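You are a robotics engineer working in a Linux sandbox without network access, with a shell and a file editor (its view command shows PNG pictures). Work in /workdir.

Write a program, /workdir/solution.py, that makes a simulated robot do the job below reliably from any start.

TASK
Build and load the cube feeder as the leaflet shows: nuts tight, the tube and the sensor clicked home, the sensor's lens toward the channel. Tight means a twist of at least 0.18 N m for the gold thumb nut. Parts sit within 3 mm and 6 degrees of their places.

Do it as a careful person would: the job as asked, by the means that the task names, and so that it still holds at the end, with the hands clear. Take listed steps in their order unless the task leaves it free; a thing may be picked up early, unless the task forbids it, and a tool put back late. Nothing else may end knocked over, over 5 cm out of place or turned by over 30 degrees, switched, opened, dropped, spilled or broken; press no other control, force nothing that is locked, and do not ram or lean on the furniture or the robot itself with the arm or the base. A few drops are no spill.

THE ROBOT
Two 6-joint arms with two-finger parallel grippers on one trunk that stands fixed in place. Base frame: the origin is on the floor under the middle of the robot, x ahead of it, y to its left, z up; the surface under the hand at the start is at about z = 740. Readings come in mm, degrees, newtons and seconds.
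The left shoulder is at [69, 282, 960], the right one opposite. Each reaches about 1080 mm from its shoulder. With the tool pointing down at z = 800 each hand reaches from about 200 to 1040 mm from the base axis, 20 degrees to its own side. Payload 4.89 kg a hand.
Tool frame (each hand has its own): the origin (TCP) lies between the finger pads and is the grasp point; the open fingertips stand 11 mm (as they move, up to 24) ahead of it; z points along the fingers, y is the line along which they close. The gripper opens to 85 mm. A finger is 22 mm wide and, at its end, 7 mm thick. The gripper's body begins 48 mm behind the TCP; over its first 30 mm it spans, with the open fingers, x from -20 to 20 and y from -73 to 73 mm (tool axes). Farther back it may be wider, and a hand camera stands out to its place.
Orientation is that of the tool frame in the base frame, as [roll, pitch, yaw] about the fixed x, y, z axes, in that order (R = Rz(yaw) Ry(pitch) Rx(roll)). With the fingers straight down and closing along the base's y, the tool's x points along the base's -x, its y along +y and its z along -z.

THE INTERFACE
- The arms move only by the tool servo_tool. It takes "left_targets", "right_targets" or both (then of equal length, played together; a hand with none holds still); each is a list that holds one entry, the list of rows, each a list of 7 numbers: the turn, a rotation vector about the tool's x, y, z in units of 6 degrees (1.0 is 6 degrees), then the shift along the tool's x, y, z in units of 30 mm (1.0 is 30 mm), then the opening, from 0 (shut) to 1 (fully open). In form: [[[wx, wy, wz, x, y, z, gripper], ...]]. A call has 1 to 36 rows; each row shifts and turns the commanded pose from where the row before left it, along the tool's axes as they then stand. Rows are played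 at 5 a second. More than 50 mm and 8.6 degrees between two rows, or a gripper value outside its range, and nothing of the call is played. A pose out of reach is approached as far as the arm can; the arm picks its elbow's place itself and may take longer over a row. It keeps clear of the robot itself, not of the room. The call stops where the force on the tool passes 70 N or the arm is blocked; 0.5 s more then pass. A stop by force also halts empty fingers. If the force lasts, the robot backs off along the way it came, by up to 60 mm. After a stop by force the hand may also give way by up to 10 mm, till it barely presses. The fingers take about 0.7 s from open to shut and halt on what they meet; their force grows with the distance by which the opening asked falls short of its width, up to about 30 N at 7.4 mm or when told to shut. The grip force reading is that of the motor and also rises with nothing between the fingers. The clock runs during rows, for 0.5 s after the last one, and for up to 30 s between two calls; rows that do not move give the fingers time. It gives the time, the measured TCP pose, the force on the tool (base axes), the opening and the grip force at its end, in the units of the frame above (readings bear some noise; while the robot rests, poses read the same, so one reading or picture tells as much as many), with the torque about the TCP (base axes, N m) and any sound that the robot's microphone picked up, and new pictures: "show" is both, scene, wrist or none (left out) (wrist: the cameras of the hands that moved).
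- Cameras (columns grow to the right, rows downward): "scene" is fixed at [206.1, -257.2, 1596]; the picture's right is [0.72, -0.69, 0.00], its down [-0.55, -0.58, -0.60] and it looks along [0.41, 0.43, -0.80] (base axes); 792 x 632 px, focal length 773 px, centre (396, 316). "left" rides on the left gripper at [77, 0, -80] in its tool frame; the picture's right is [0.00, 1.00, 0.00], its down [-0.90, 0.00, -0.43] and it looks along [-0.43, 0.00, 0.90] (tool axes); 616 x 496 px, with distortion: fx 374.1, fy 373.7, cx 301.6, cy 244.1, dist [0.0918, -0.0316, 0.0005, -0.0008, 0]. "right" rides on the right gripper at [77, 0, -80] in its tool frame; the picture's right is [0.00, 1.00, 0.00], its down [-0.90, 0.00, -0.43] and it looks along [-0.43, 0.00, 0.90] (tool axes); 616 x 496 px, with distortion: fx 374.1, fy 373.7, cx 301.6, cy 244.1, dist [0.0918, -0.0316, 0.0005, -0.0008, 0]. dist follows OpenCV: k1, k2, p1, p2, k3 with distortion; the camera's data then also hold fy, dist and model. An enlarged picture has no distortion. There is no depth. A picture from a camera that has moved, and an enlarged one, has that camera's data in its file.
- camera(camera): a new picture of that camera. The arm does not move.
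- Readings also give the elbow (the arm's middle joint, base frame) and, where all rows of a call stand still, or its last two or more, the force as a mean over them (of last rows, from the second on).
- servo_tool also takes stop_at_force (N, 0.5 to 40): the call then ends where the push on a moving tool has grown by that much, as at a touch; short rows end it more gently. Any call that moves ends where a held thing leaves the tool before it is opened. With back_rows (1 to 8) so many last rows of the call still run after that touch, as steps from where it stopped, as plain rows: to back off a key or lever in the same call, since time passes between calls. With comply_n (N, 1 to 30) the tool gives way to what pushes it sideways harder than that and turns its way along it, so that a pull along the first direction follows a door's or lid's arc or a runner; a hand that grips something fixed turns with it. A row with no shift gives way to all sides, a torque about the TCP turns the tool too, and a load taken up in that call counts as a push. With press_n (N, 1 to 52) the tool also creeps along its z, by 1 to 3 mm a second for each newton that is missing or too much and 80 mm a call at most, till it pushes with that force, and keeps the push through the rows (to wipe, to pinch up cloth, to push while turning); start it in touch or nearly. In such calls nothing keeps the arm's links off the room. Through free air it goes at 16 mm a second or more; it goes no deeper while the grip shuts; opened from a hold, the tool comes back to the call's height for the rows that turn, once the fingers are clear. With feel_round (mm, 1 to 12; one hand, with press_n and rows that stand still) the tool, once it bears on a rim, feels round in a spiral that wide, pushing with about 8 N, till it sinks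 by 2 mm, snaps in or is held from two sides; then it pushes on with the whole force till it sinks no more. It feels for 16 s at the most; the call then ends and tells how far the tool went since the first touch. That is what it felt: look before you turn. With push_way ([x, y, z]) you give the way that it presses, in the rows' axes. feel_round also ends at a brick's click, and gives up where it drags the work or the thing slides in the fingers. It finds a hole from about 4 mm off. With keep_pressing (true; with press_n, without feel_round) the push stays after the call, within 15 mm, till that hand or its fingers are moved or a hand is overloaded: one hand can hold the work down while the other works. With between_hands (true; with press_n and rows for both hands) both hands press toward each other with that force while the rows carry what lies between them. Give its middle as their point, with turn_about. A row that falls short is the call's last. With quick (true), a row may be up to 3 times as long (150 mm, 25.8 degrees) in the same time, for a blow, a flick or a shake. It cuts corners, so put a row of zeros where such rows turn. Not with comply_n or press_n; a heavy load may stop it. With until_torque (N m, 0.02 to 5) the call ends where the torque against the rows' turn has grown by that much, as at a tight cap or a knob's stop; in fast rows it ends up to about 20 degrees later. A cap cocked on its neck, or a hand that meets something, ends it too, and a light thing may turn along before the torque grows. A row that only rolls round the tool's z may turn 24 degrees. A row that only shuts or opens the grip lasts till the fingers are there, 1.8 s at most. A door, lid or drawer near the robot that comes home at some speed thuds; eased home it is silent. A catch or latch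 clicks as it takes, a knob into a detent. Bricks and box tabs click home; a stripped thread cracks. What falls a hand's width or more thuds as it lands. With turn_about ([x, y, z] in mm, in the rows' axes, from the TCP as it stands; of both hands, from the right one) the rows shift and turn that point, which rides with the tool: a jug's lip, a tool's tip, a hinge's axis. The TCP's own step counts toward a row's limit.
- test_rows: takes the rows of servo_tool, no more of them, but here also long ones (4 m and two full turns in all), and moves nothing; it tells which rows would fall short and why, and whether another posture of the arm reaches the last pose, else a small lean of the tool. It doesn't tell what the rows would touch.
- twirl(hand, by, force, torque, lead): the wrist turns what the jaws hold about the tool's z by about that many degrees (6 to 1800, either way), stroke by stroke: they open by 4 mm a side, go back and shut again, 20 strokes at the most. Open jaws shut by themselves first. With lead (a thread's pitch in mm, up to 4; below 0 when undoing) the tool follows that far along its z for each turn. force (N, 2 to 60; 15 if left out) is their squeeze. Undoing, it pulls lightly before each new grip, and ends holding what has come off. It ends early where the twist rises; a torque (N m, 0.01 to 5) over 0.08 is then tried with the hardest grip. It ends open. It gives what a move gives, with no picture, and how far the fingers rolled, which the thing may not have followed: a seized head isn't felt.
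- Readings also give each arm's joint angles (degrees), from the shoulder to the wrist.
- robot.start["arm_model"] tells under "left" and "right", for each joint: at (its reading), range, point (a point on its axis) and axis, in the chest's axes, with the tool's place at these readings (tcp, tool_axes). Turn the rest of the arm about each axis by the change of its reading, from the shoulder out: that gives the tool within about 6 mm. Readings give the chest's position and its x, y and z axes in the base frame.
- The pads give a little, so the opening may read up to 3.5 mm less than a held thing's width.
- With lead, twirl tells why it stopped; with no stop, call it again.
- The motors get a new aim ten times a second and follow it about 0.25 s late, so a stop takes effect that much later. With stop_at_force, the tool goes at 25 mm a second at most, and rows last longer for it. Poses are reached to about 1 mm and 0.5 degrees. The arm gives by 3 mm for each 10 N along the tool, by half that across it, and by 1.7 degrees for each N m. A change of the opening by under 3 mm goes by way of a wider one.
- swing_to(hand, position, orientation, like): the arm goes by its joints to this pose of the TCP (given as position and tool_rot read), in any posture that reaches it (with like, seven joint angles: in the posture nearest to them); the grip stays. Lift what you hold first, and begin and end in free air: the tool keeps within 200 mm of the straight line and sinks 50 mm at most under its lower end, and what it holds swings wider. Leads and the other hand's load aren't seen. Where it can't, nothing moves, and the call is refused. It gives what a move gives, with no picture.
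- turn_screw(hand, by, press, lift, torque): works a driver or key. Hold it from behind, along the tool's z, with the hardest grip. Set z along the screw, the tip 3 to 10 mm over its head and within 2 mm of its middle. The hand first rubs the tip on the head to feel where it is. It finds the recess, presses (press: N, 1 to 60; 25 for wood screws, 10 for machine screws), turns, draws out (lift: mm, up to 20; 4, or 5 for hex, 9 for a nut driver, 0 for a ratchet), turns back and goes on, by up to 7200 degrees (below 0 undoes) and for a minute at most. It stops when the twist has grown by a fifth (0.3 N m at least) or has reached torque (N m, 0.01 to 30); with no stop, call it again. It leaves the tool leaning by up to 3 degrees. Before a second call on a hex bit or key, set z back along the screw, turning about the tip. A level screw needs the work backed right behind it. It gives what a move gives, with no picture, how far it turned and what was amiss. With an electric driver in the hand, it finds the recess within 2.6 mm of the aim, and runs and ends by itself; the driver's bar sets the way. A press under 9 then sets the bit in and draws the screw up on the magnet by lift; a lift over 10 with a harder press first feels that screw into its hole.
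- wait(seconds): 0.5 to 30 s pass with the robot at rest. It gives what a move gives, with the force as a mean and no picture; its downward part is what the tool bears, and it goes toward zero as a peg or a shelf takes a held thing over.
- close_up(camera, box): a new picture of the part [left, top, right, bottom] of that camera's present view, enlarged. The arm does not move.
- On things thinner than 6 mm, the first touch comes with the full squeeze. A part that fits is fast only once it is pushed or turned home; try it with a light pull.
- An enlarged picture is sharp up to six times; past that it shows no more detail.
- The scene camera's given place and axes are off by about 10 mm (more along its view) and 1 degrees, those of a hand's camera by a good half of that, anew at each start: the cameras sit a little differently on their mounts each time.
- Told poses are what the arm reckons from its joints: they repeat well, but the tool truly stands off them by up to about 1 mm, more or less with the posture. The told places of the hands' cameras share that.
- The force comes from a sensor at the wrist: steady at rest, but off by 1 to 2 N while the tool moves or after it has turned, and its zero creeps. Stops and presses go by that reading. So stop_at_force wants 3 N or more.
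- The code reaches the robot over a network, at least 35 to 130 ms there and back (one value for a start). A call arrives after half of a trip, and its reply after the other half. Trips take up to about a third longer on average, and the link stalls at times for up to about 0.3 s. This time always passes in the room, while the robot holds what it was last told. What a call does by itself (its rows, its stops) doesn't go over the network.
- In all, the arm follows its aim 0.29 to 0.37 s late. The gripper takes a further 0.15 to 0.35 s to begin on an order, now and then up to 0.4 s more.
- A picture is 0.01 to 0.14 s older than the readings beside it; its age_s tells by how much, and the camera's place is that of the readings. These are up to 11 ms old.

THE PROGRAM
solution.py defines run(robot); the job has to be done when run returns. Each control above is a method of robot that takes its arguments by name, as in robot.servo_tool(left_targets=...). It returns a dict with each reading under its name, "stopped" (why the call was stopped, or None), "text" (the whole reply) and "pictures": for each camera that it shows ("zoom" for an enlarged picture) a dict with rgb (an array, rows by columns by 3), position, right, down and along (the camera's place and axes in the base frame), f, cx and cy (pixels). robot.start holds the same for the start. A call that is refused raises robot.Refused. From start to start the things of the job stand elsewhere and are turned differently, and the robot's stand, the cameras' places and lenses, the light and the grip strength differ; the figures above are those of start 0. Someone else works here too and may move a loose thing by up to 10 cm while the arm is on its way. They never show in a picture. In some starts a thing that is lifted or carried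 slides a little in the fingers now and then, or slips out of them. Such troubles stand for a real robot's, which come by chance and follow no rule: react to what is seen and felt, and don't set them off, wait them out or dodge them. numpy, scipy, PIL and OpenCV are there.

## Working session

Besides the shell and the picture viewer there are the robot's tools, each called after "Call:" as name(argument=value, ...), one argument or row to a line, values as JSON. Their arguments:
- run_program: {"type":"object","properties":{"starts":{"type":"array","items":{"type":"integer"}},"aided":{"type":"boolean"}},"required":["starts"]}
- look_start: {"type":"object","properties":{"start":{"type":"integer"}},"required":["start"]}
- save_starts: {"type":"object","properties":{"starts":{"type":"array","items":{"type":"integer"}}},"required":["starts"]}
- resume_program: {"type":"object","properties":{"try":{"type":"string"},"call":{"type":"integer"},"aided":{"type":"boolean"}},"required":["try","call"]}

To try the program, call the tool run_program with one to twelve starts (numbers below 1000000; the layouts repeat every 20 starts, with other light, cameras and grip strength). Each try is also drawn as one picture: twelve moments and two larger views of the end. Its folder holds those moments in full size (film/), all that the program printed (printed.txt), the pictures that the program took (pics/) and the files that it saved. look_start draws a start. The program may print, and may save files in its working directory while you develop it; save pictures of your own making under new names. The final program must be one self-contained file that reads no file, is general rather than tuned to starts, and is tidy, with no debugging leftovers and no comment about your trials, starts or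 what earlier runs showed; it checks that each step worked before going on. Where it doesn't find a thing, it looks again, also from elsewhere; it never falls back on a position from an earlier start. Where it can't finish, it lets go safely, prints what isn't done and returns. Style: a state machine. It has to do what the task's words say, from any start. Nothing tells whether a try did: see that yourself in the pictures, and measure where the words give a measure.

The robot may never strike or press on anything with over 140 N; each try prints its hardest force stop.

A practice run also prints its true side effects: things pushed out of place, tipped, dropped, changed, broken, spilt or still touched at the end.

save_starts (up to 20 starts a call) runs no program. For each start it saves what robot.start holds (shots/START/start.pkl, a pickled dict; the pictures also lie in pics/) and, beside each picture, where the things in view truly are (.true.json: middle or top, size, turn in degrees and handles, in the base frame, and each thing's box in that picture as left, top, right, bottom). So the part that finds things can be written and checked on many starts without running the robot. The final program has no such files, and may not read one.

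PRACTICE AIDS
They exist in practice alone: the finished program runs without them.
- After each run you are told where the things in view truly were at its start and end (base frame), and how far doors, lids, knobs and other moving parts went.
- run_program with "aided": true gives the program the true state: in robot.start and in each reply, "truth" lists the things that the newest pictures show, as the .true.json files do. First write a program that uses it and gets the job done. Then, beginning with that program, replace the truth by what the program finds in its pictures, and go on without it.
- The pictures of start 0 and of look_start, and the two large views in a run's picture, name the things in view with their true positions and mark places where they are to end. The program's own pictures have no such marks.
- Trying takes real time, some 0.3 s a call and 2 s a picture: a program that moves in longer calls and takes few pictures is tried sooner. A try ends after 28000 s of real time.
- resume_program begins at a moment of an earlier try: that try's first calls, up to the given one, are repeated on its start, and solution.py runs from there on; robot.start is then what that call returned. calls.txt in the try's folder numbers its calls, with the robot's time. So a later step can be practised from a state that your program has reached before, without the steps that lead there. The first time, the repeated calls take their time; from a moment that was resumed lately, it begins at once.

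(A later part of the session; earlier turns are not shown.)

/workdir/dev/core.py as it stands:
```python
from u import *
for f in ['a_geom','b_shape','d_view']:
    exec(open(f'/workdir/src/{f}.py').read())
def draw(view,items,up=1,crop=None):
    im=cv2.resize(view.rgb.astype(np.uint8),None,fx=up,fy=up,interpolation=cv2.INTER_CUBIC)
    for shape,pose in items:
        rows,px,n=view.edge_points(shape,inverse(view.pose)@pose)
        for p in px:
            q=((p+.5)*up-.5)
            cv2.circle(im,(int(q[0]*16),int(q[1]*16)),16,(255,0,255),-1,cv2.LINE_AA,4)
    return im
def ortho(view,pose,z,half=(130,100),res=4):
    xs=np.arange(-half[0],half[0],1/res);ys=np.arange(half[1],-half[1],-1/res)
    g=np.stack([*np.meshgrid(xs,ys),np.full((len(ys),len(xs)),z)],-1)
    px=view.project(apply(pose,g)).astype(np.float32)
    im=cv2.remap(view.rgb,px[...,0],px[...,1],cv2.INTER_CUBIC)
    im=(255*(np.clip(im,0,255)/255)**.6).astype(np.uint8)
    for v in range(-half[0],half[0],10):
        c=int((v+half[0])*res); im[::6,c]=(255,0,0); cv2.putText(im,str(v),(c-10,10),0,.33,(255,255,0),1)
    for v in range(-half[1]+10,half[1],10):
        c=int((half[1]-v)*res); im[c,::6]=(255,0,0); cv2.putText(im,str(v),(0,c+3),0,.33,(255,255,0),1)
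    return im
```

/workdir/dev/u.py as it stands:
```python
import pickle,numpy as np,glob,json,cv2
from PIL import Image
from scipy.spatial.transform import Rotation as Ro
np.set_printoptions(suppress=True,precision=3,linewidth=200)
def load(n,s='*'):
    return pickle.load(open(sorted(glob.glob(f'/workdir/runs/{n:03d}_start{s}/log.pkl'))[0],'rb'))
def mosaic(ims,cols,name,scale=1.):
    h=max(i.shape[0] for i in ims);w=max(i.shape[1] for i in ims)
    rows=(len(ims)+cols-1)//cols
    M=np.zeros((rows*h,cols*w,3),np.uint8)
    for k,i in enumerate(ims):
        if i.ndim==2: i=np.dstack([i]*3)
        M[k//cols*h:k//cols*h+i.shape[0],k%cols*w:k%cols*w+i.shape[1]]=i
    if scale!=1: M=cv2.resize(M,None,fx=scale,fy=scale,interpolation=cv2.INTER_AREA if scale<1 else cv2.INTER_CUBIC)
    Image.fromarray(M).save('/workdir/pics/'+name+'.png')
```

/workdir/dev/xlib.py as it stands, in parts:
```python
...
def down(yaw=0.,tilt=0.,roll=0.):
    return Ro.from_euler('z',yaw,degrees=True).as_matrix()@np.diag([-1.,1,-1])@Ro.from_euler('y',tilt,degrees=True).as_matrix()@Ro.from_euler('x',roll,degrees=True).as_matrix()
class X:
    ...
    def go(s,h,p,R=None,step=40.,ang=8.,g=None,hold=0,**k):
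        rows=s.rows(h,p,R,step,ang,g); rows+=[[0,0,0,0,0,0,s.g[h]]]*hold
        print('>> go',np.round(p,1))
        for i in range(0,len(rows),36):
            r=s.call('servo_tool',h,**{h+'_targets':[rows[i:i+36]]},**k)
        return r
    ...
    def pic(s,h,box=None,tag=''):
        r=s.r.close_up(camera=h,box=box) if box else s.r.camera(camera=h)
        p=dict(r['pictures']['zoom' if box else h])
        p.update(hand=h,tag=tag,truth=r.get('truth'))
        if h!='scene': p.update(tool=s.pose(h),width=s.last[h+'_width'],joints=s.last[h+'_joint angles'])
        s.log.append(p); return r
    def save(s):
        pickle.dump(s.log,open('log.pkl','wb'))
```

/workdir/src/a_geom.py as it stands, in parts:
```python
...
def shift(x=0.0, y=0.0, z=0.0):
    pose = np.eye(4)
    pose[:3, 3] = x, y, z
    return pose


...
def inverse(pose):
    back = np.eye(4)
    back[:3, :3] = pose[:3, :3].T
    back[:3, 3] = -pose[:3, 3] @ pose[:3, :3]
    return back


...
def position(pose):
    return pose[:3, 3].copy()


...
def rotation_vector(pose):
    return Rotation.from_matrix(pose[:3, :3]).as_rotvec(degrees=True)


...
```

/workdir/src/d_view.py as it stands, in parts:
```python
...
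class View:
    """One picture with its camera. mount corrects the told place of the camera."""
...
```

View /workdir/start0/pics/000_scene.png

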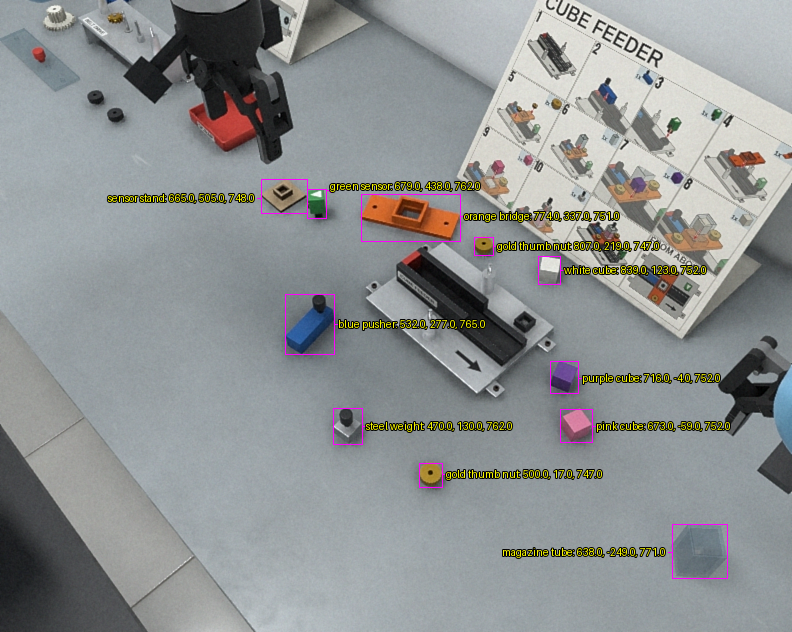

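```bash
cd /workdir && ls pics | head -100; cat dev/m1.py dev/m2.py dev/m4.py dev/c1.py dev/c2.py; cd dev; python -c "
from u import *
L=load(5)
print([(i,p['tag']) for i,p in enumerate(L)])
L4=load(4)
print([(i,p['tag'],p['hand']) for i,p in enumerate(L4)])
print(L[0].keys())
import pickle
s=pickle.load(open('/workdir/shots/0/start.pkl','rb'))
print(s.keys())
print(s['arm_model'])
"
```

```text
a.png
b.png
lefts.png
scenes0.png
scenes1.png
scenes2.png
scenes3.png
scenes4.png
scenesB.png
from pfit import *
L=load(4);L3=load(3)
P=[p for p in L if p['tag']=='base']+[L3[i] for i in (2,4,6,8,10,12,14)]+[L[i] for i in(7,8,9)]
B=shift(696,160,740)@turn(z=-89.8)
par=defaults(feeder)
S=feeder(**par)
V=[View(p,np.eye(4)) for p in P]
rs=[snap(v,S,B,.09*v.focal[0]) for v in V[:21]]; print(np.round([r[1] for r in rs],2))
par,rels=pfit(feeder,par,V[:21],[r[0] for r in rs],fixed=('py','px','ph'),reaches=(4,3,3,2,2,2,2))
S=feeder(**par)
from scipy.optimize import least_squares
mounts={}
for src in('tool','cam'):
  for h in['left','right']:
    I=[i for i in range(21) if P[i]['hand']==h and i!=12]
    def told(i):
        if src=='cam': return V[i].told
        t,R=P[i]['tool']; return moved_to(V[i].told,t+R@[77,0,-80])
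    def res(n):
        o=[]
        for i in I:
            E=inverse(nudged(B,n[6:]))@told(i)@nudged(np.eye(4),n[:6])@rels[i]
            o.append([*(apply(E,[0,0,25])-[0,0,25]),*(rotation_vector(E)*2)])
        return np.array(o)
    r=least_squares(lambda n:res(n).ravel(),np.zeros(12),loss='soft_l1',f_scale=.3)
    print(src,h,r.x,res(r.x).std(0))
    if src=='cam': mounts[h]=nudged(np.eye(4),r.x[:6]); mounts[h+'B']=nudged(B,r.x[6:])
pickle.dump((par,mounts),open('m1.pkl','wb'))
from pfit import *
L=load(4); par,mounts=pickle.load(open('m1.pkl','rb'))
def pusher(L=70,W=25,H=24,kx=-23,nd=9,nz=33,kd=18,kz=50,r=.6,r2=2):
    return Shape(3).prism(rectangle(-L/2,L/2,-W/2,W/2),0,H,rounding=r).prism(circle(nd,kx),H,nz).prism(circle(kd,kx),nz,kz,rounding=r2)
def sensor(bx=22,by=24,z0=14,z1=44,pg=12,t0=-7,t1=9,tw=7,r=2):
    return Shape(1.5).prism(square(pg),0,z0).prism(rectangle(-bx/2,bx/2,-by/2,by/2),z0,z1,rounding=r).loop(np.array([[0,-t1],[tw,-t0],[-tw,-t0]]),z1)
def bridge(W=50,L=140,H=8,co=44,ch=22,ci=38,wi=28,hy=56,hd=7):
    s=Shape(3).ring(rectangle(-W/2,W/2,-L/2,L/2),square(wi),0,H).loop(square(wi),H).loop(square(wi),0.01).ring(square(co),square(35),H,ch).loop(square(ci),ch)
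    return s.loop(circle(hd,0,hy),H).loop(circle(hd,0,-hy),H)
def weight(W=25,H=18,nd=8,nz=28,kd=16,kz=45,r=1,r2=2):
    return Shape(2).prism(square(W),0,H,rounding=r).prism(circle(nd),H,nz).prism(circle(kd),nz,kz,rounding=r2)
def nut(D=25.5,z0=3,z1=15,hd=6.4):
    return Shape(2).prism(circle(D),z0,z1).loop(circle(hd),z1)
def tube(W=34,H=62,wi=28):
    return Shape(3).ring(square(W),square(wi),0,H).loop(square(wi),0.01)
ims=[]
T={t['name']:t for t in L[0]['truth']}
for name,f,fixed in[('blue pusher',pusher,()),('green sensor',sensor,()),('orange bridge',bridge,()),('steel weight',weight,()),('gold thumb nut',nut,('z1',)),('magazine tube',tube,())]:
    P=[p for p in L if p['tag']==name]; V=[View(p,mounts[p['hand']]) for p in P]
    t=T[name]; B=shift(*t['centre'][:2],740.2)@turn(z=t['yaw'])
    par,rels=pfit(f,defaults(f),V,[inverse(v.pose)@B for v in V],fixed=fixed,reaches=(14,10,8,6,4,3,3,3,3),shared=(2,2,1,0,0,2))
    E=V[0].pose@rels[0]; print(name,position(E),heading(E),t['centre'],t['yaw'])
    S=f(**par); ims+=[draw(V[i],[(S,E)]) for i in((0,1) if f is not bridge else (3,4))]
mosaic(ims,4,'a',.8)
from pfit import *
L=load(6); L5=load(5); par,mounts=pickle.load(open('m1.pkl','rb'))
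def leaflet(W=420,H=320,a=56,t=2):
    return Shape(8).join(Shape(8).prism(rectangle(-W/2,W/2,0,H),-t,0,foot=False),shift(z=1.5)@turn(x=a))
V=[View(p,mounts['left']) for p in L[:2]]
B=shift(979,137,740)@turn(z=-91)@shift(y=-96.5)
par,rels=pfit(leaflet,defaults(leaflet),V,[inverse(v.pose)@B for v in V],fixed=('t','W'),reaches=(25,20,14,10,8,6,4,3,3),shared=(3,3,0,0,0,2))
E=V[0].pose@rels[0]; print(position(E),heading(E),position(B)); ims=[draw(v,[(leaflet(**par),E)]) for v in V]
def pads(w=25,tip=24,ln=37.5,t=7.5,hw=11):
    s=Shape(2)
    for a,b in((-w/2-t,-w/2),(w/2,w/2+t)): s.prism(rectangle(-hw,hw,a,b),tip-ln,tip)
    return s
for p in L:
    if p['tag']=='pads' or (p['tag']=='padsz' and p['width']<60):
        v=View(p,mounts[p['hand']]); t,R=p['tool']; T=np.eye(4);T[:3,:3]=R;T[:3,3]=v.told[:3,3]-R@[77,0,-80]
        w=p['width']; tip=11+np.sqrt(57.15**2-(w/2-5.6)**2)-43.55
        par,rels=pfit(pads,dict(defaults(pads),w=w,tip=tip),[v],[inverse(v.pose)@T],fixed=('tip','w','ln','hw'),reaches=(10,8,6,4,3,3),shared=(3,3,3,0,0,0),verbose=False)
        print(p['hand'],p['tag'],w,round(par['t'],2),position(inverse(T)@v.pose@rels[0]))
        if len(ims)<3 and w<30: ims.append(draw(v,[(pads(**par),v.pose@rels[0])]))
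mosaic(ims,3,'a')
from core import *
st={}
crops={}
for s in range(20):
    S=pickle.load(open(f'../shots/{s}/start.pkl','rb'))
    for h in('left','right'):
        im=S['pictures'][h]['rgb']; f=cv2.GaussianBlur(im.astype(np.float32),(0,0),1)
        tab=np.median(f[:300].reshape(-1,3),0)
        st.setdefault('table',[]).append([*tab/tab.mean(),tab.mean(),(im[:300,:,1]-cv2.medianBlur(im,5)[:300,:,1].astype(float)).clip(-9,9).std()])
        hsv=cv2.cvtColor((f/tab).astype(np.float32),cv2.COLOR_RGB2HSV)
        for t in json.load(open(f'../shots/{s}/pics/000_{h}.true.json'))['things']:
            b=t.get('box')
            if not b or b[3]>340 or b[0]<15 or b[1]<15 or b[2]>600: continue
            c=hsv[b[1]:b[3],b[0]:b[2]]
            if t['name'] in('magazine tube','white cube','steel weight'):
                cx,cy=(b[0]+b[2])/2,(b[1]+b[3])/2
                crops.setdefault(t['name'],[]).append(cv2.getRectSubPix(im,(120,120),(cx,cy)));continue
            m=cv2.erode(((c[...,1]>.22)&(c[...,2]>.2)).astype(np.uint8),np.ones((5,5)))>0
            if m.sum()>30:
                x=c[m]; st.setdefault(t['name'],[]).append(np.percentile(x,[5,50,95],axis=0).T.ravel())
for k,v in st.items():
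    print(k,len(v));print('  ',np.min(v,0).round(2));print('  ',np.max(v,0).round(2))
mosaic(sum([v[:16]+[v[0]*0]*(16-len(v[:16])) for v in crops.values()],[]),16,'a')
from core import *
ims=[]
def ch(im,tab=None):
    f=cv2.GaussianBlur(im.astype(np.float32),(0,0),1.2)+1
    if tab is None: tab=np.median(f[:300].reshape(-1,3),0)
    c=np.log(f[...,2]/f[...,0])-np.log(tab[2]/tab[0])
    return cv2.applyColorMap(np.clip(128+c*128/.15,0,255).astype(np.uint8),cv2.COLORMAP_JET),tab
for s in range(0,20):
    S=pickle.load(open(f'../shots/{s}/start.pkl','rb'))
    if s%5!=4 and s not in(0,5,10,15): ims.append(ch(S['pictures']['right']['rgb'])[0])
L=load(5); D={p['tag']:p for p in L}
_,tr=ch(D['magazine tube hover']['rgb']);_,tl=ch(D['blue pusher hover']['rgb'])
for t in['magazine tube pre','magazine tube held','white cube pre','white cube held','orange bridge held','gold thumb nut2 touch']: ims.append(ch(D[t]['rgb'],tr if D[t]['hand']=='right' else tl)[0])
mosaic(ims,6,'a',.5)
[(0, 'blue pusher hover'), (1, 'blue pusher pre'), (2, 'blue pusher held'), (3, 'blue pusher heldz'), (4, 'blue pusher over'), (5, 'blue pusher overz'), (6, 'blue pusher in'), (7, 'blue pusher done'), (8, 'green sensor hover'), (9, 'green sensor pre'), (10, 'green sensor held'), (11, 'green sensor heldz'), (12, 'green sensor over'), (13, 'green sensor overz'), (14, 'green sensor in'), (15, 'green sensor done'), (16, 'orange bridge hover'), (17, 'orange bridge pre'), (18, 'orange bridge held'), (19, 'orange bridge heldz'), (20, 'orange bridge over'), (21, 'orange bridge overz'), (22, 'orange bridge in'), (23, 'orange bridge done'), (24, 'gold thumb nut hover'), (25, 'gold thumb nut pre'), (26, 'gold thumb nut held'), (27, 'gold thumb nut heldz'), (28, 'gold thumb nut over'), (29, 'gold thumb nut overz'),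 (30, 'gold thumb nut touch'), (31, 'gold thumb nut in'), (32, 'gold thumb nut done'), (33, 'gold thumb nut2 hover'), (34, 'gold thumb nut2 pre'), (35, 'gold thumb nut2 held'), (36, 'gold thumb nut2 heldz'), (37, 'gold thumb nut2 over'), (38, 'gold thumb nut2 overz'), (39, 'gold thumb nut2 touch'), (40, 'gold thumb nut2 in'), (41, 'gold thumb nut2 done'), (42, 'magazine tube hover'), (43, 'magazine tube pre'), (44, 'magazine tube held'), (45, 'magazine tube heldz'), (46, 'magazine tube over'), (47, 'magazine tube overz'), (48, 'magazine tube in'), (49, 'magazine tube done'), (50, 'purple cube hover'), (51, 'purple cube pre'), (52, 'purple cube held'), (53, 'purple cube heldz'), (54, 'purple cube over'), (55, 'purple cube overz'), (56, 'purple cube in'), (57, 'purple cube done'), (58, 'white cube hover'), (59, 'white cube pre'), (60, 'white cube held'), (61, 'white cube heldz'), (62, 'white cube over'), (63, 'white cube overz'), (64, 'white cube in'), (65, 'white cube done'), (66, 'pink cube hover'), (67, 'pink cube pre'), (68, 'pink cube held'), (69, 'pink cube heldz'), (70, 'pink cube over'), (71, 'pink cube overz'), (72, 'pink cube in'), (73, 'pink cube done'), (74, 'steel weight hover'), (75, 'steel weight pre'), (76, 'steel weight held'), (77, 'steel weight heldz'), (78, 'steel weight over'), (79, 'steel weight overz'), (80, 'steel weight in'), (81, 'steel weight done'), (82, 'end')]
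[(0, 'base', 'left'), (1, 'base', 'left'), (2, 'base', 'left'), (3, 'base', 'left'), (4, 'base', 'left'), (5, 'base', 'left'), (6, 'base', 'left'), (7, 'socket', 'left'), (8, 'socket', 'left'), (9, 'post', 'left'), (10, 'blue pusher', 'left'), (11, 'blue pusher', 'left'), (12, 'blue pusher', 'left'), (13, 'green sensor', 'left'), (14, 'green sensor', 'left'), (15, 'green sensor', 'left'), (16, 'orange bridge', 'left'), (17, 'orange bridge', 'left'), (18, 'orange bridge', 'left'), (19, 'orange bridge', 'left'), (20, 'orange bridge', 'left'), (21, 'steel weight', 'left'), (22, 'steel weight', 'left'), (23, 'steel weight', 'left'), (24, 'gold thumb nut', 'left'), (25, 'gold thumb nut', 'left'), (26, 'gold thumb nut', 'left'), (27, 'magazine tube', 'right'), (28, 'magazine tube', 'right'), (29, 'magazine tube', 'right'), (30, 'magazine tube', 'right'), (31, 'base', 'right'), (32, 'base', 'right'), (33, 'base', 'right'), (34, 'base', 'right'), (35, 'base', 'right'), (36, 'base', 'right'), (37, 'base', 'right')]
dict_keys(['position', 'right', 'down', 'along', 'f', 'cx', 'cy', 'fy', 'dist', 'model', 'age_s', 'rgb', 'hand', 'tag', 'truth', 'tool', 'width', 'joints'])
dict_keys(['stopped', 'text', 'time_s', 'left_position', 'left_tool_rot', 'left_force', 'left_ft_torque', 'left_width', 'left_finger_force', 'left_joint angles', 'left_elbow', 'right_position', 'right_tool_rot', 'right_force', 'right_ft_torque', 'right_width', 'right_finger_force', 'right_joint angles', 'right_elbow', 'chest position', 'chest axes', 'pictures', 'arm_model'])
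{'left': {'at': [-3.51, -5.24, 0.0, 105.05, 99.87, 89.98, -3.54], 'range': [[-170.0, 170.0], [-95.0, 112.0], [0.0, 0.0], [2.0, 164.0], [-66.0, 273.0], [-170.0, 170.0], [-175.0, 175.0]], 'point': [[60.0, 420.0, 0.0], [68.5, 282.3, 0.0], [68.5, 282.3, 0.0], [21.7, 410.6, 423.2], [407.2, 434.3, 356.4], [415.0, 307.5, 356.4], [514.9, 313.6, 256.6]], 'axis': [[0.0, 0.0, -1.0], [-0.0612, 0.9981, 0.0], [0.0, 0.0, 0.0], [-0.0612, 0.9981, 0.0], [0.0612, -0.9981, 0.0], [0.9981, 0.0612, 0.0011], [-0.0011, 0.0002, 1.0]], 'slides': [False, False, False, False, False, False, False], 'tcp': [515.1, 313.6, 114.5], 'tool_axes': [[-1.0, 0.0005, -0.0011], [0.0005, 1.0, -0.0002], [0.0011, -0.0002, -1.0]]}, 'right': {'at': [3.12, 14.11, 0.0, 93.24, 107.33, 90.01, 3.12], 'range': [[-170.0, 170.0], [-95.0, 112.0], [0.0, 0.0], [2.0, 164.0], [-66.0, 273.0], [-170.0, 170.0], [-175.0, 175.0]], 'point': [[60.0, -420.0, 0.0], [52.5, -282.2, 0.0], [52.5, -282.2, 0.0], [163.1, -407.4, 412.2], [536.7, -387.0, 295.2], [529.8, -260.2, 295.2], [629.6, -254.8, 195.2]], 'axis': [[0.0, 0.0, 1.0], [-0.0544, 0.9985, 0.0], [0.0, 0.0, 0.0], [-0.0544, 0.9985, 0.0], [0.0544, -0.9985, 0.0], [-0.9985, -0.0544, 0.0004], [-0.0004, -0.0002, -1.0]], 'slides': [False, False, False, False, False, False, False], 'tcp': [629.5, -254.8, 53.2], 'tool_axes': [[-1.0, 0.0, 0.0004], [0.0, 1.0, -0.0002], [-0.0004, -0.0002, -1.0]]}}
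```

```bash
cd /workdir/dev; python -c "
from u import *
L=load(5)
idx=[0,1,2,4,5,7, 8,9,10,12,13,15, 16,17,18,20,21,23, 24,25,26,28,29,32]
mosaic([L[i]['rgb'] for i in idx],6,'a',.5)
idx=[42,43,44,46,47,49, 58,59,60,62,63,65, 66,67,68,70,71,73, 74,75,76,78,79,81]
mosaic([L[i]['rgb'] for i in idx],6,'b',.5)
"
```

```text
(no output)
```

View /workdir/pics/a.png

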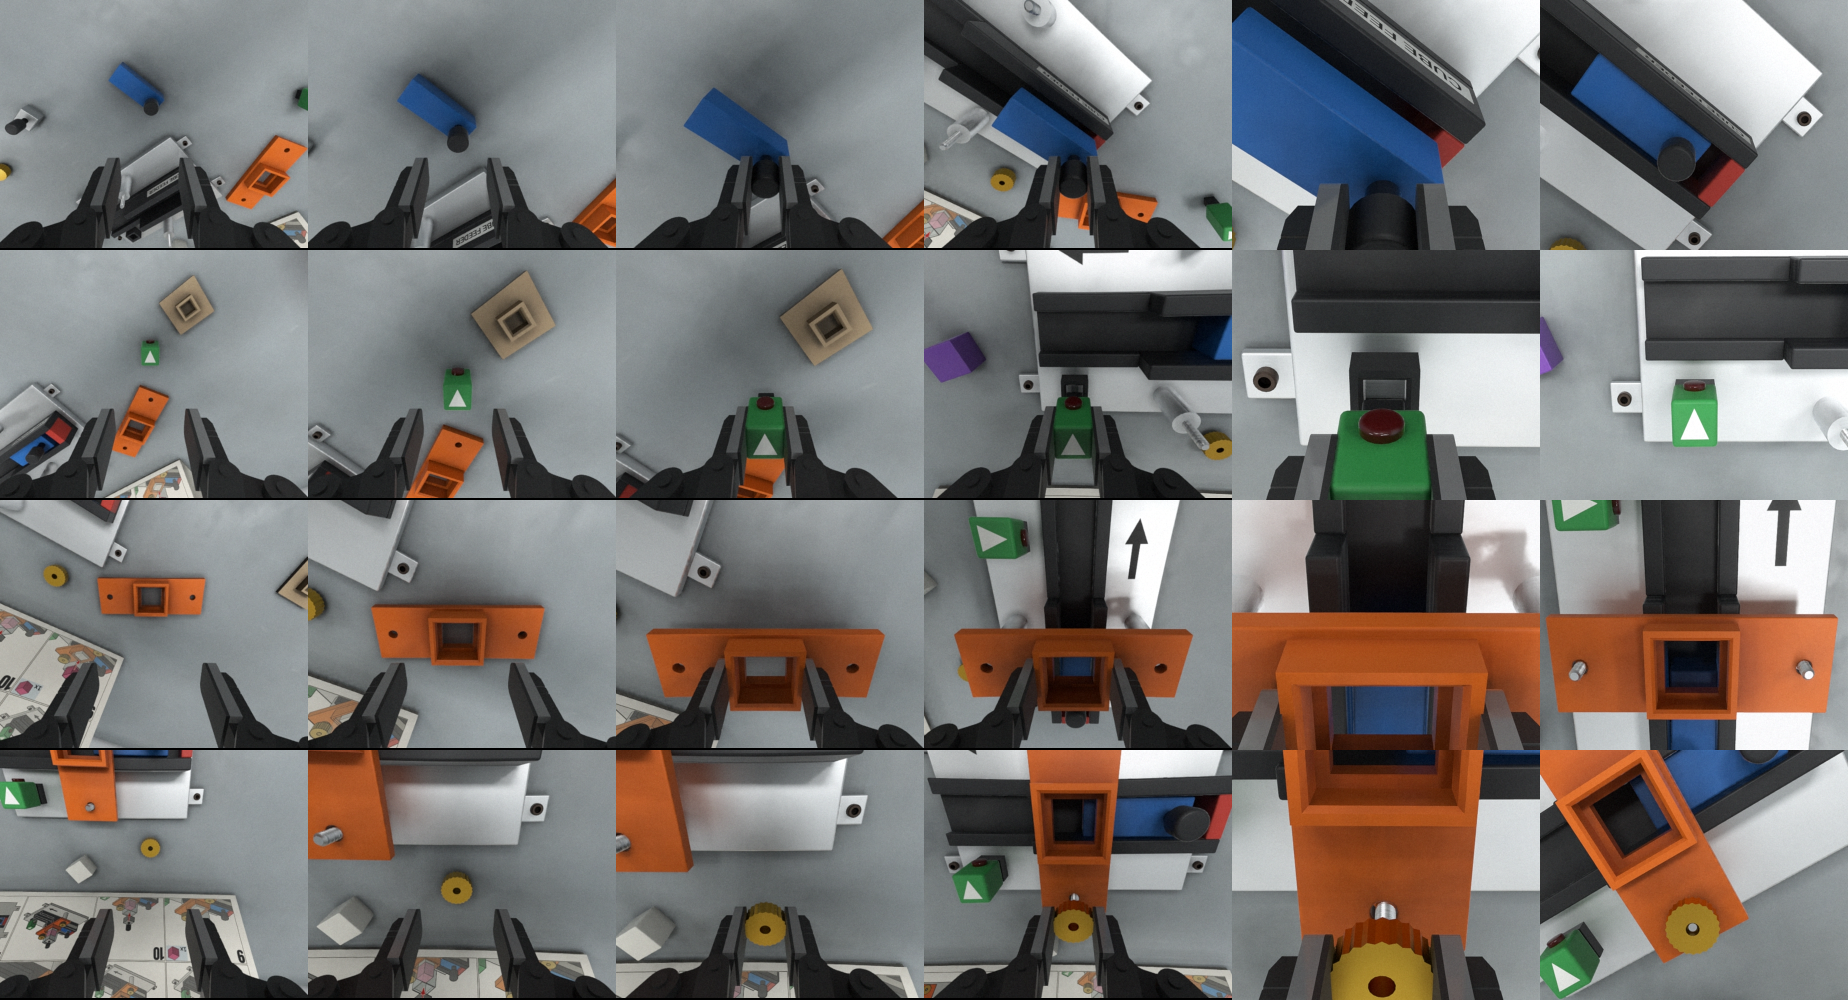

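View /workdir/pics/b.png

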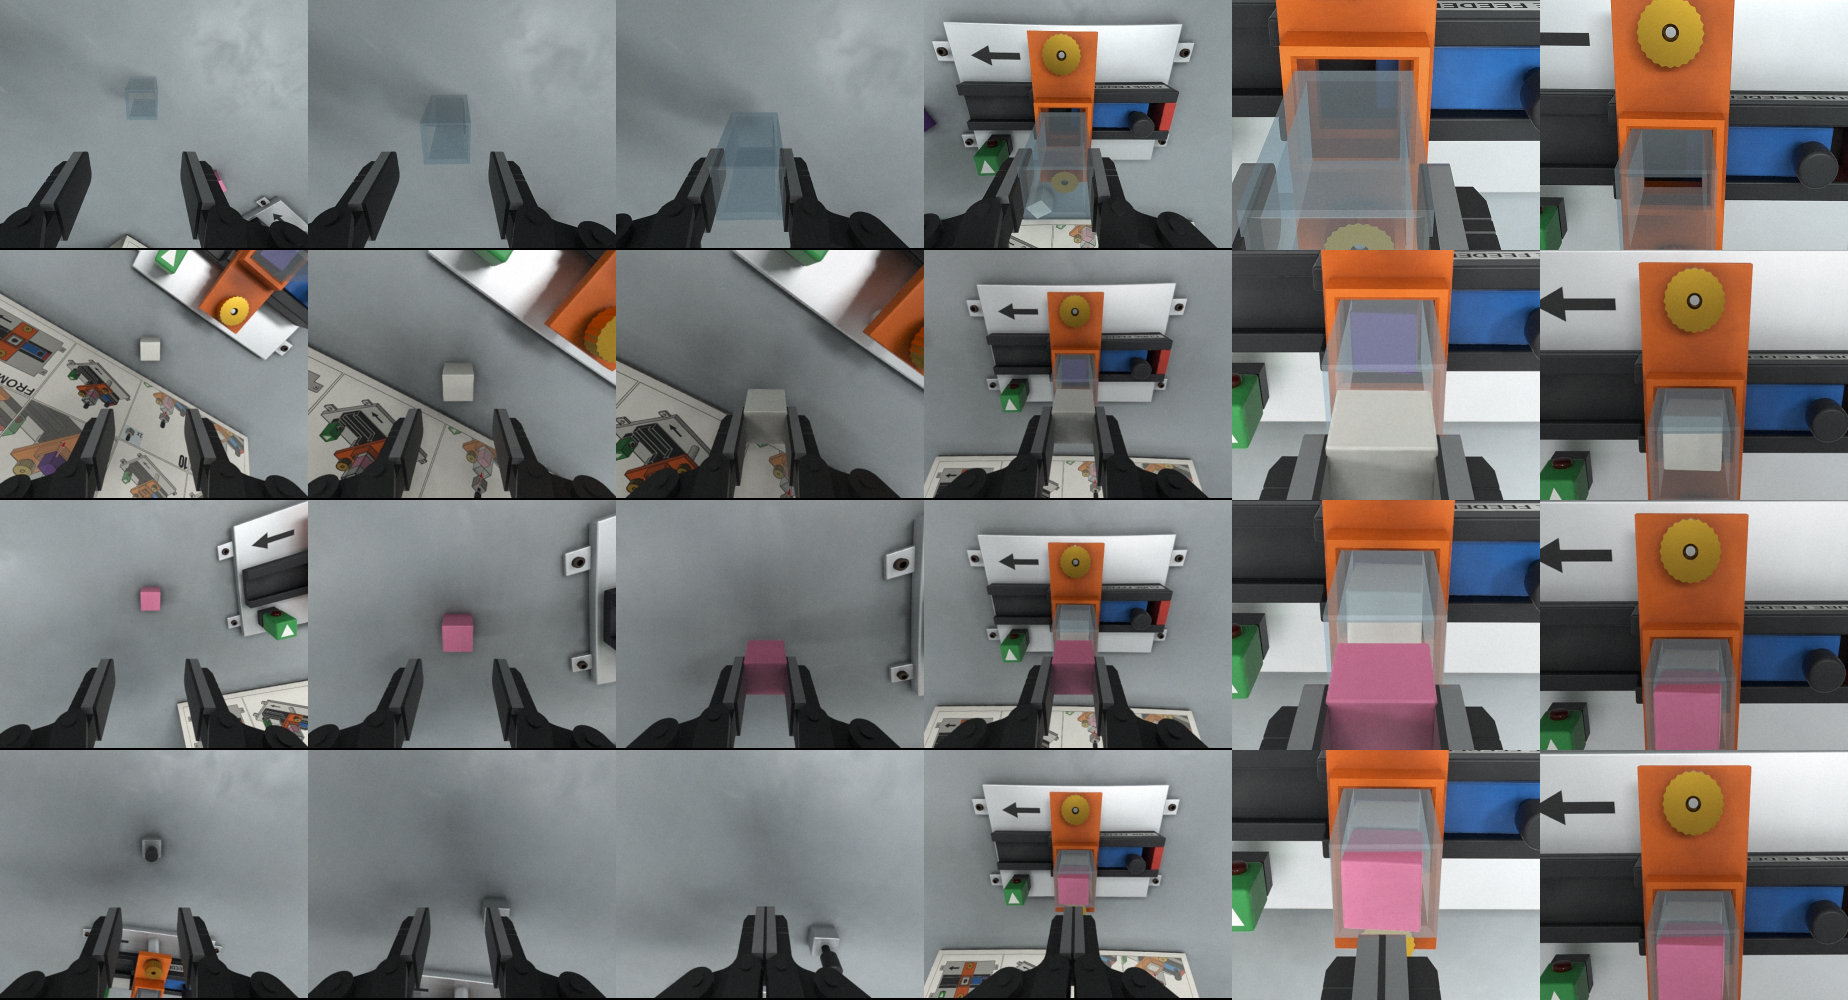

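```bash
cd /workdir; df -h . | tail -1; ls runs/005_start0 runs/005_start0/pics | head -20; ls runs/005_start0/pics | wc -l; du -sh runs/*; head -5 runs/005_start0/calls.txt; grep -n twirl runs/005_start0/printed.txt | cut -c1-600; cd dev; python -c "
import pickle
par,m=pickle.load(open('m1.pkl','rb')); print({k:round(float(v),2) for k,v in par.items()})
from core import *
for s in (0,3,7):
    S=pickle.load(open(f'/workdir/shots/{s}/start.pkl','rb'))
    for h in ('left','right'):
        T=shift(*S[h+'_position']); T[:3,:3]=Ro.from_euler('xyz',S[h+'_tool_rot'],degrees=True).as_matrix()
        v=View(S['pictures'][h],np.eye(4)); M=inverse(T)@v.told
        print(S[h+'_position'],S[h+'_tool_rot'],position(M),rotation_vector(M),v.focal,v.centre,S['chest position'])
"; python m2.py
```

```text
/dev/vda        252G  1.8G   80G   3% /
runs/005_start0:
calls.txt
film
film.png
log.pkl
pics
printed.txt
solution.py

runs/005_start0/pics:
000_left.json
000_left.png
000_right.json
000_right.png
000_scene.json
000_scene.png
002_left.json
002_left.png
004_left.json
004_left.png
172
11M	runs/002_start0
32M	runs/003_start0
56M	runs/004_start0
116M	runs/005_start0
40M	runs/006_start0
1 1.9 s servo_tool
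2 2.0 s camera
3 3.3 s servo_tool
4 3.3 s camera
5 5.8 s servo_tool
51:twirl time_s: 162.4|position: [751.3, 159.7, 829.6]|tool_rot: [179.7, 0.6, 20.1]|force: [-4.5, 1.3, -3.3]|mean force: [-4.75, 1.26, -3.72]|ft_torque: [-0.21, -0.68, 0.22]|width: 38.0|finger_force: 0.1|fingers rolled: 1060.0|strokes: 7 STOP None 39.0s
52:twirl time_s: 225.2|position: [751.6, 159.4, 827.4]|tool_rot: [-179.5, 0.0, 19.7]|force: [-4.8, 1.5, -3.2]|mean force: [-4.77, 1.32, -3.11]|ft_torque: [-0.2, -0.72, 0.22]|width: 38.0|finger_force: 0.0|fingers rolled: 900.0|strokes: 6 STOP None 40.9s
53:twirl time_s: 260.3|position: [751.4, 159.2, 826.9]|tool_rot: [179.7, -0.3, 150.1]|force: [-1.3, -0.1, -0.8]|mean force: [-1.21, 0.14, -0.93]|ft_torque: [0.01, -0.19, 0.05]|width: 38.0|finger_force: 0.1|fingers rolled: 201.0|strokes: 4|stopped: the twist at the wrist rose to the torque asked for STOP the twist at the wrist rose to the torque asked for 23.2s
67:twirl time_s: 352.4|position: [639.6, 159.2, 825.0]|tool_rot: [-179.2, 0.0, 20.0]|force: [-4.8, 1.3, -3.3]|mean force: [-4.69, 1.35, -3.22]|ft_torque: [-0.19, -0.71, 0.22]|width: 38.0|finger_force: 0.1|fingers rolled: 1060.0|strokes: 7 STOP None 39.9s
68:twirl time_s: 415.7|position: [637.8, 158.3, 822.9]|tool_rot: [-179.7, -0.3, 20.1]|force: [-4.8, 1.2, -2.9]|mean force: [-4.11, 1.71, -3.08]|ft_torque: [-0.17, -0.72, 0.21]|width: 38.0|finger_force: 0.1|fingers rolled: 900.0|strokes: 6 STOP None 42.0s
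69:twirl time_s: 451.4|position: [639.4, 159.4, 822.8]|tool_rot: [179.7, 0.3, -152.0]|force: [0.9, -1.0, 0.9]|mean force: [1.01, -0.65, 0.83]|ft_torque: [0.14, 0.14, -0.07]|width: 38.0|finger_force: 0.2|fingers rolled: 226.0|strokes: 4|stopped: the twist at the wrist rose to the torque asked for STOP the twist at the wrist rose to the torque asked for 23.3s
{'L': 208.52, 'W': 148.46, 'ph': 10.0, 'cx0': -97.97, 'cx1': 99.68, 'step': 29.84, 'ci': 13.9, 'co': 23.88, 'fz': 17.68, 'lz': 24.9, 'hz': 43.86, 'red': 9.72, 'px': 0.0, 'py': 56.0, 'pd': 17.99, 'pz': 44.48, 'sz': 63.34, 'sx': 74.84, 'sy': 47.87, 'so': 20.95, 'sh': 21.54, 'a0': 42.53, 'a1': 70.0, 'a2': 87.27, 'ay': -48.12, 'aw': 2.96, 'ah': 8.91, 'ty': 49.9, 'tw': 8.93, 'tl': 18.51, 'th': 3.15, 'r1': 0.89, 'r2': 0.2}
[515.1, 313.3, 1074.6] [-180.0, 0.1, 180.0] [ 76.561   0.8   -79.634] [-19.961 -19.955  88.452] [374.1 373.7] [301.1 243.6] [-0.0, -0.0, 960.1]
[629.6, -254.8, 1013.2] [-180.0, 0.0, 180.0] [ 77.8   0.2 -81.1] [-19.967 -19.963  88.424] [374.1 373.7] [301.1 243.6] [-0.0, -0.0, 960.1]
[608.7, 223.8, 1050.9] [-180.0, 0.0, 180.0] [ 77.3   0.8 -79.5] [-19.94  -19.94   88.357] [374.1 373.7] [301.1 243.6] [0.1, 0.1, 960.1]
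[597.7, -244.4, 1063.1] [180.0, 0.0, 180.0] [ 77.7  -0.5 -81. ] [-19.959 -19.913  88.369] [374.1 373.7] [301.1 243.6] [0.1, 0.1, 960.1]
[641.1, 268.1, 1086.0] [180.0, 0.0, -180.0] [ 76.9   0.8 -79.5] [-20.055 -19.929  88.31 ] [374.1 373.7] [301.1 243.6] [-0.1, 0.2, 960.0]
[679.5, -272.9, 1034.6] [-180.0, 0.0, 180.0] [ 83.3  -0.2 -78.3] [-20.055 -19.934  88.324] [374.1 373.7] [301.1 243.6] [-0.1, 0.2, 960.0]
{'L': 69.8, 'W': 24.97, 'H': 23.35, 'kx': -23.12, 'nd': 9.46, 'nz': 34.8, 'kd': 17.86, 'kz': 48.7, 'r': 0.26, 'r2': -0.2} med 0.31
blue pusher [532.937 276.811 740.196] -168.34389118001135 [532.0, 277.0, 765.0] -168.0
{'bx': 22.76, 'by': 24.67, 'z0': 13.02, 'z1': 43.85, 'pg': 11.41, 't0': -6.95, 't1': 8.44, 'tw': 6.75, 'r': 3.53} med 0.74
green sensor [679.907 437.584 740.515] -126.79325520435468 [679.0, 438.0, 762.0] -127.0
{'W': 49.86, 'L': 139.95, 'H': 7.2, 'co': 44.22, 'ch': 21.43, 'ci': 38.12, 'wi': 27.51, 'hy': 56.03, 'hd': 7.74} med 0.45
orange bridge [774.738 337.344 740.921] 28.73142337126943 [774.0, 337.0, 751.0] 29.0
{'W': 24.28, 'H': 17.42, 'nd': 8.1, 'nz': 27.98, 'kd': 15.96, 'kz': 43.58, 'r': -0.65, 'r2': 0.53} med 0.58
steel weight [470.962 130.14  740.615] 9.103588916824444 [470.0, 130.0, 762.0] 9.0
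{'D': 25.53, 'z0': 4.94, 'z1': 15.0, 'hd': 6.61} med 0.91
gold thumb nut [500.691  17.069 740.077] 56.340954073191774 [500.0, 17.0, 747.0] 39.0
{'W': 34.22, 'H': 61.86, 'wi': 27.59} med 0.15
magazine tube [ 637.211 -248.535  741.129] 133.4854760328489 [638.0, -249.0, 771.0] 133.0
```

```bash
cd /workdir; cat > dev/e5.py <<'EOF'
def run(robot):
    import io,contextlib
    x=X(robot)
    with contextlib.redirect_stdout(io.StringIO()):
        x.go('right',[480,-480,1060],down())
        for p in ([510,250,1080],[760,250,1080]):
            x.go('left',p,down(),hold=1); x.pic('left',tag='survey')
        x.go('left',[480,480,1060],down())
        for p in ([510,-130,1080],[760,-130,1080]):
            x.go('right',p,down(),hold=1); x.pic('right',tag='survey')
    x.save()
EOF
(cat dev/xlib.py; echo; cat dev/e5.py) > solution.py; cd dev; python -c "
from u import *
L=load(5); a=np.array(Image.open('../runs/005_start0/pics/002_left.png')); print((a[...,:3]==L[0]['rgb']).all(), L[0]['rgb'].dtype)"; cat ../runs/005_start0/pics/002_left.json
```

```text
True uint8
{"position": [494.9, 330.5, 999.8], "right": [0.63, 0.7766, -0.0005], "down": [0.7014, -0.5687, 0.4297], "along": [0.3334, -0.2711, -0.903], "f": 374.1, "cx": 301.6, "cy": 244.1, "fy": 373.7, "dist": [0.0918, -0.0316, 0.0005, -0.0008, 0], "model": "radial", "age_s": 0.038}
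```

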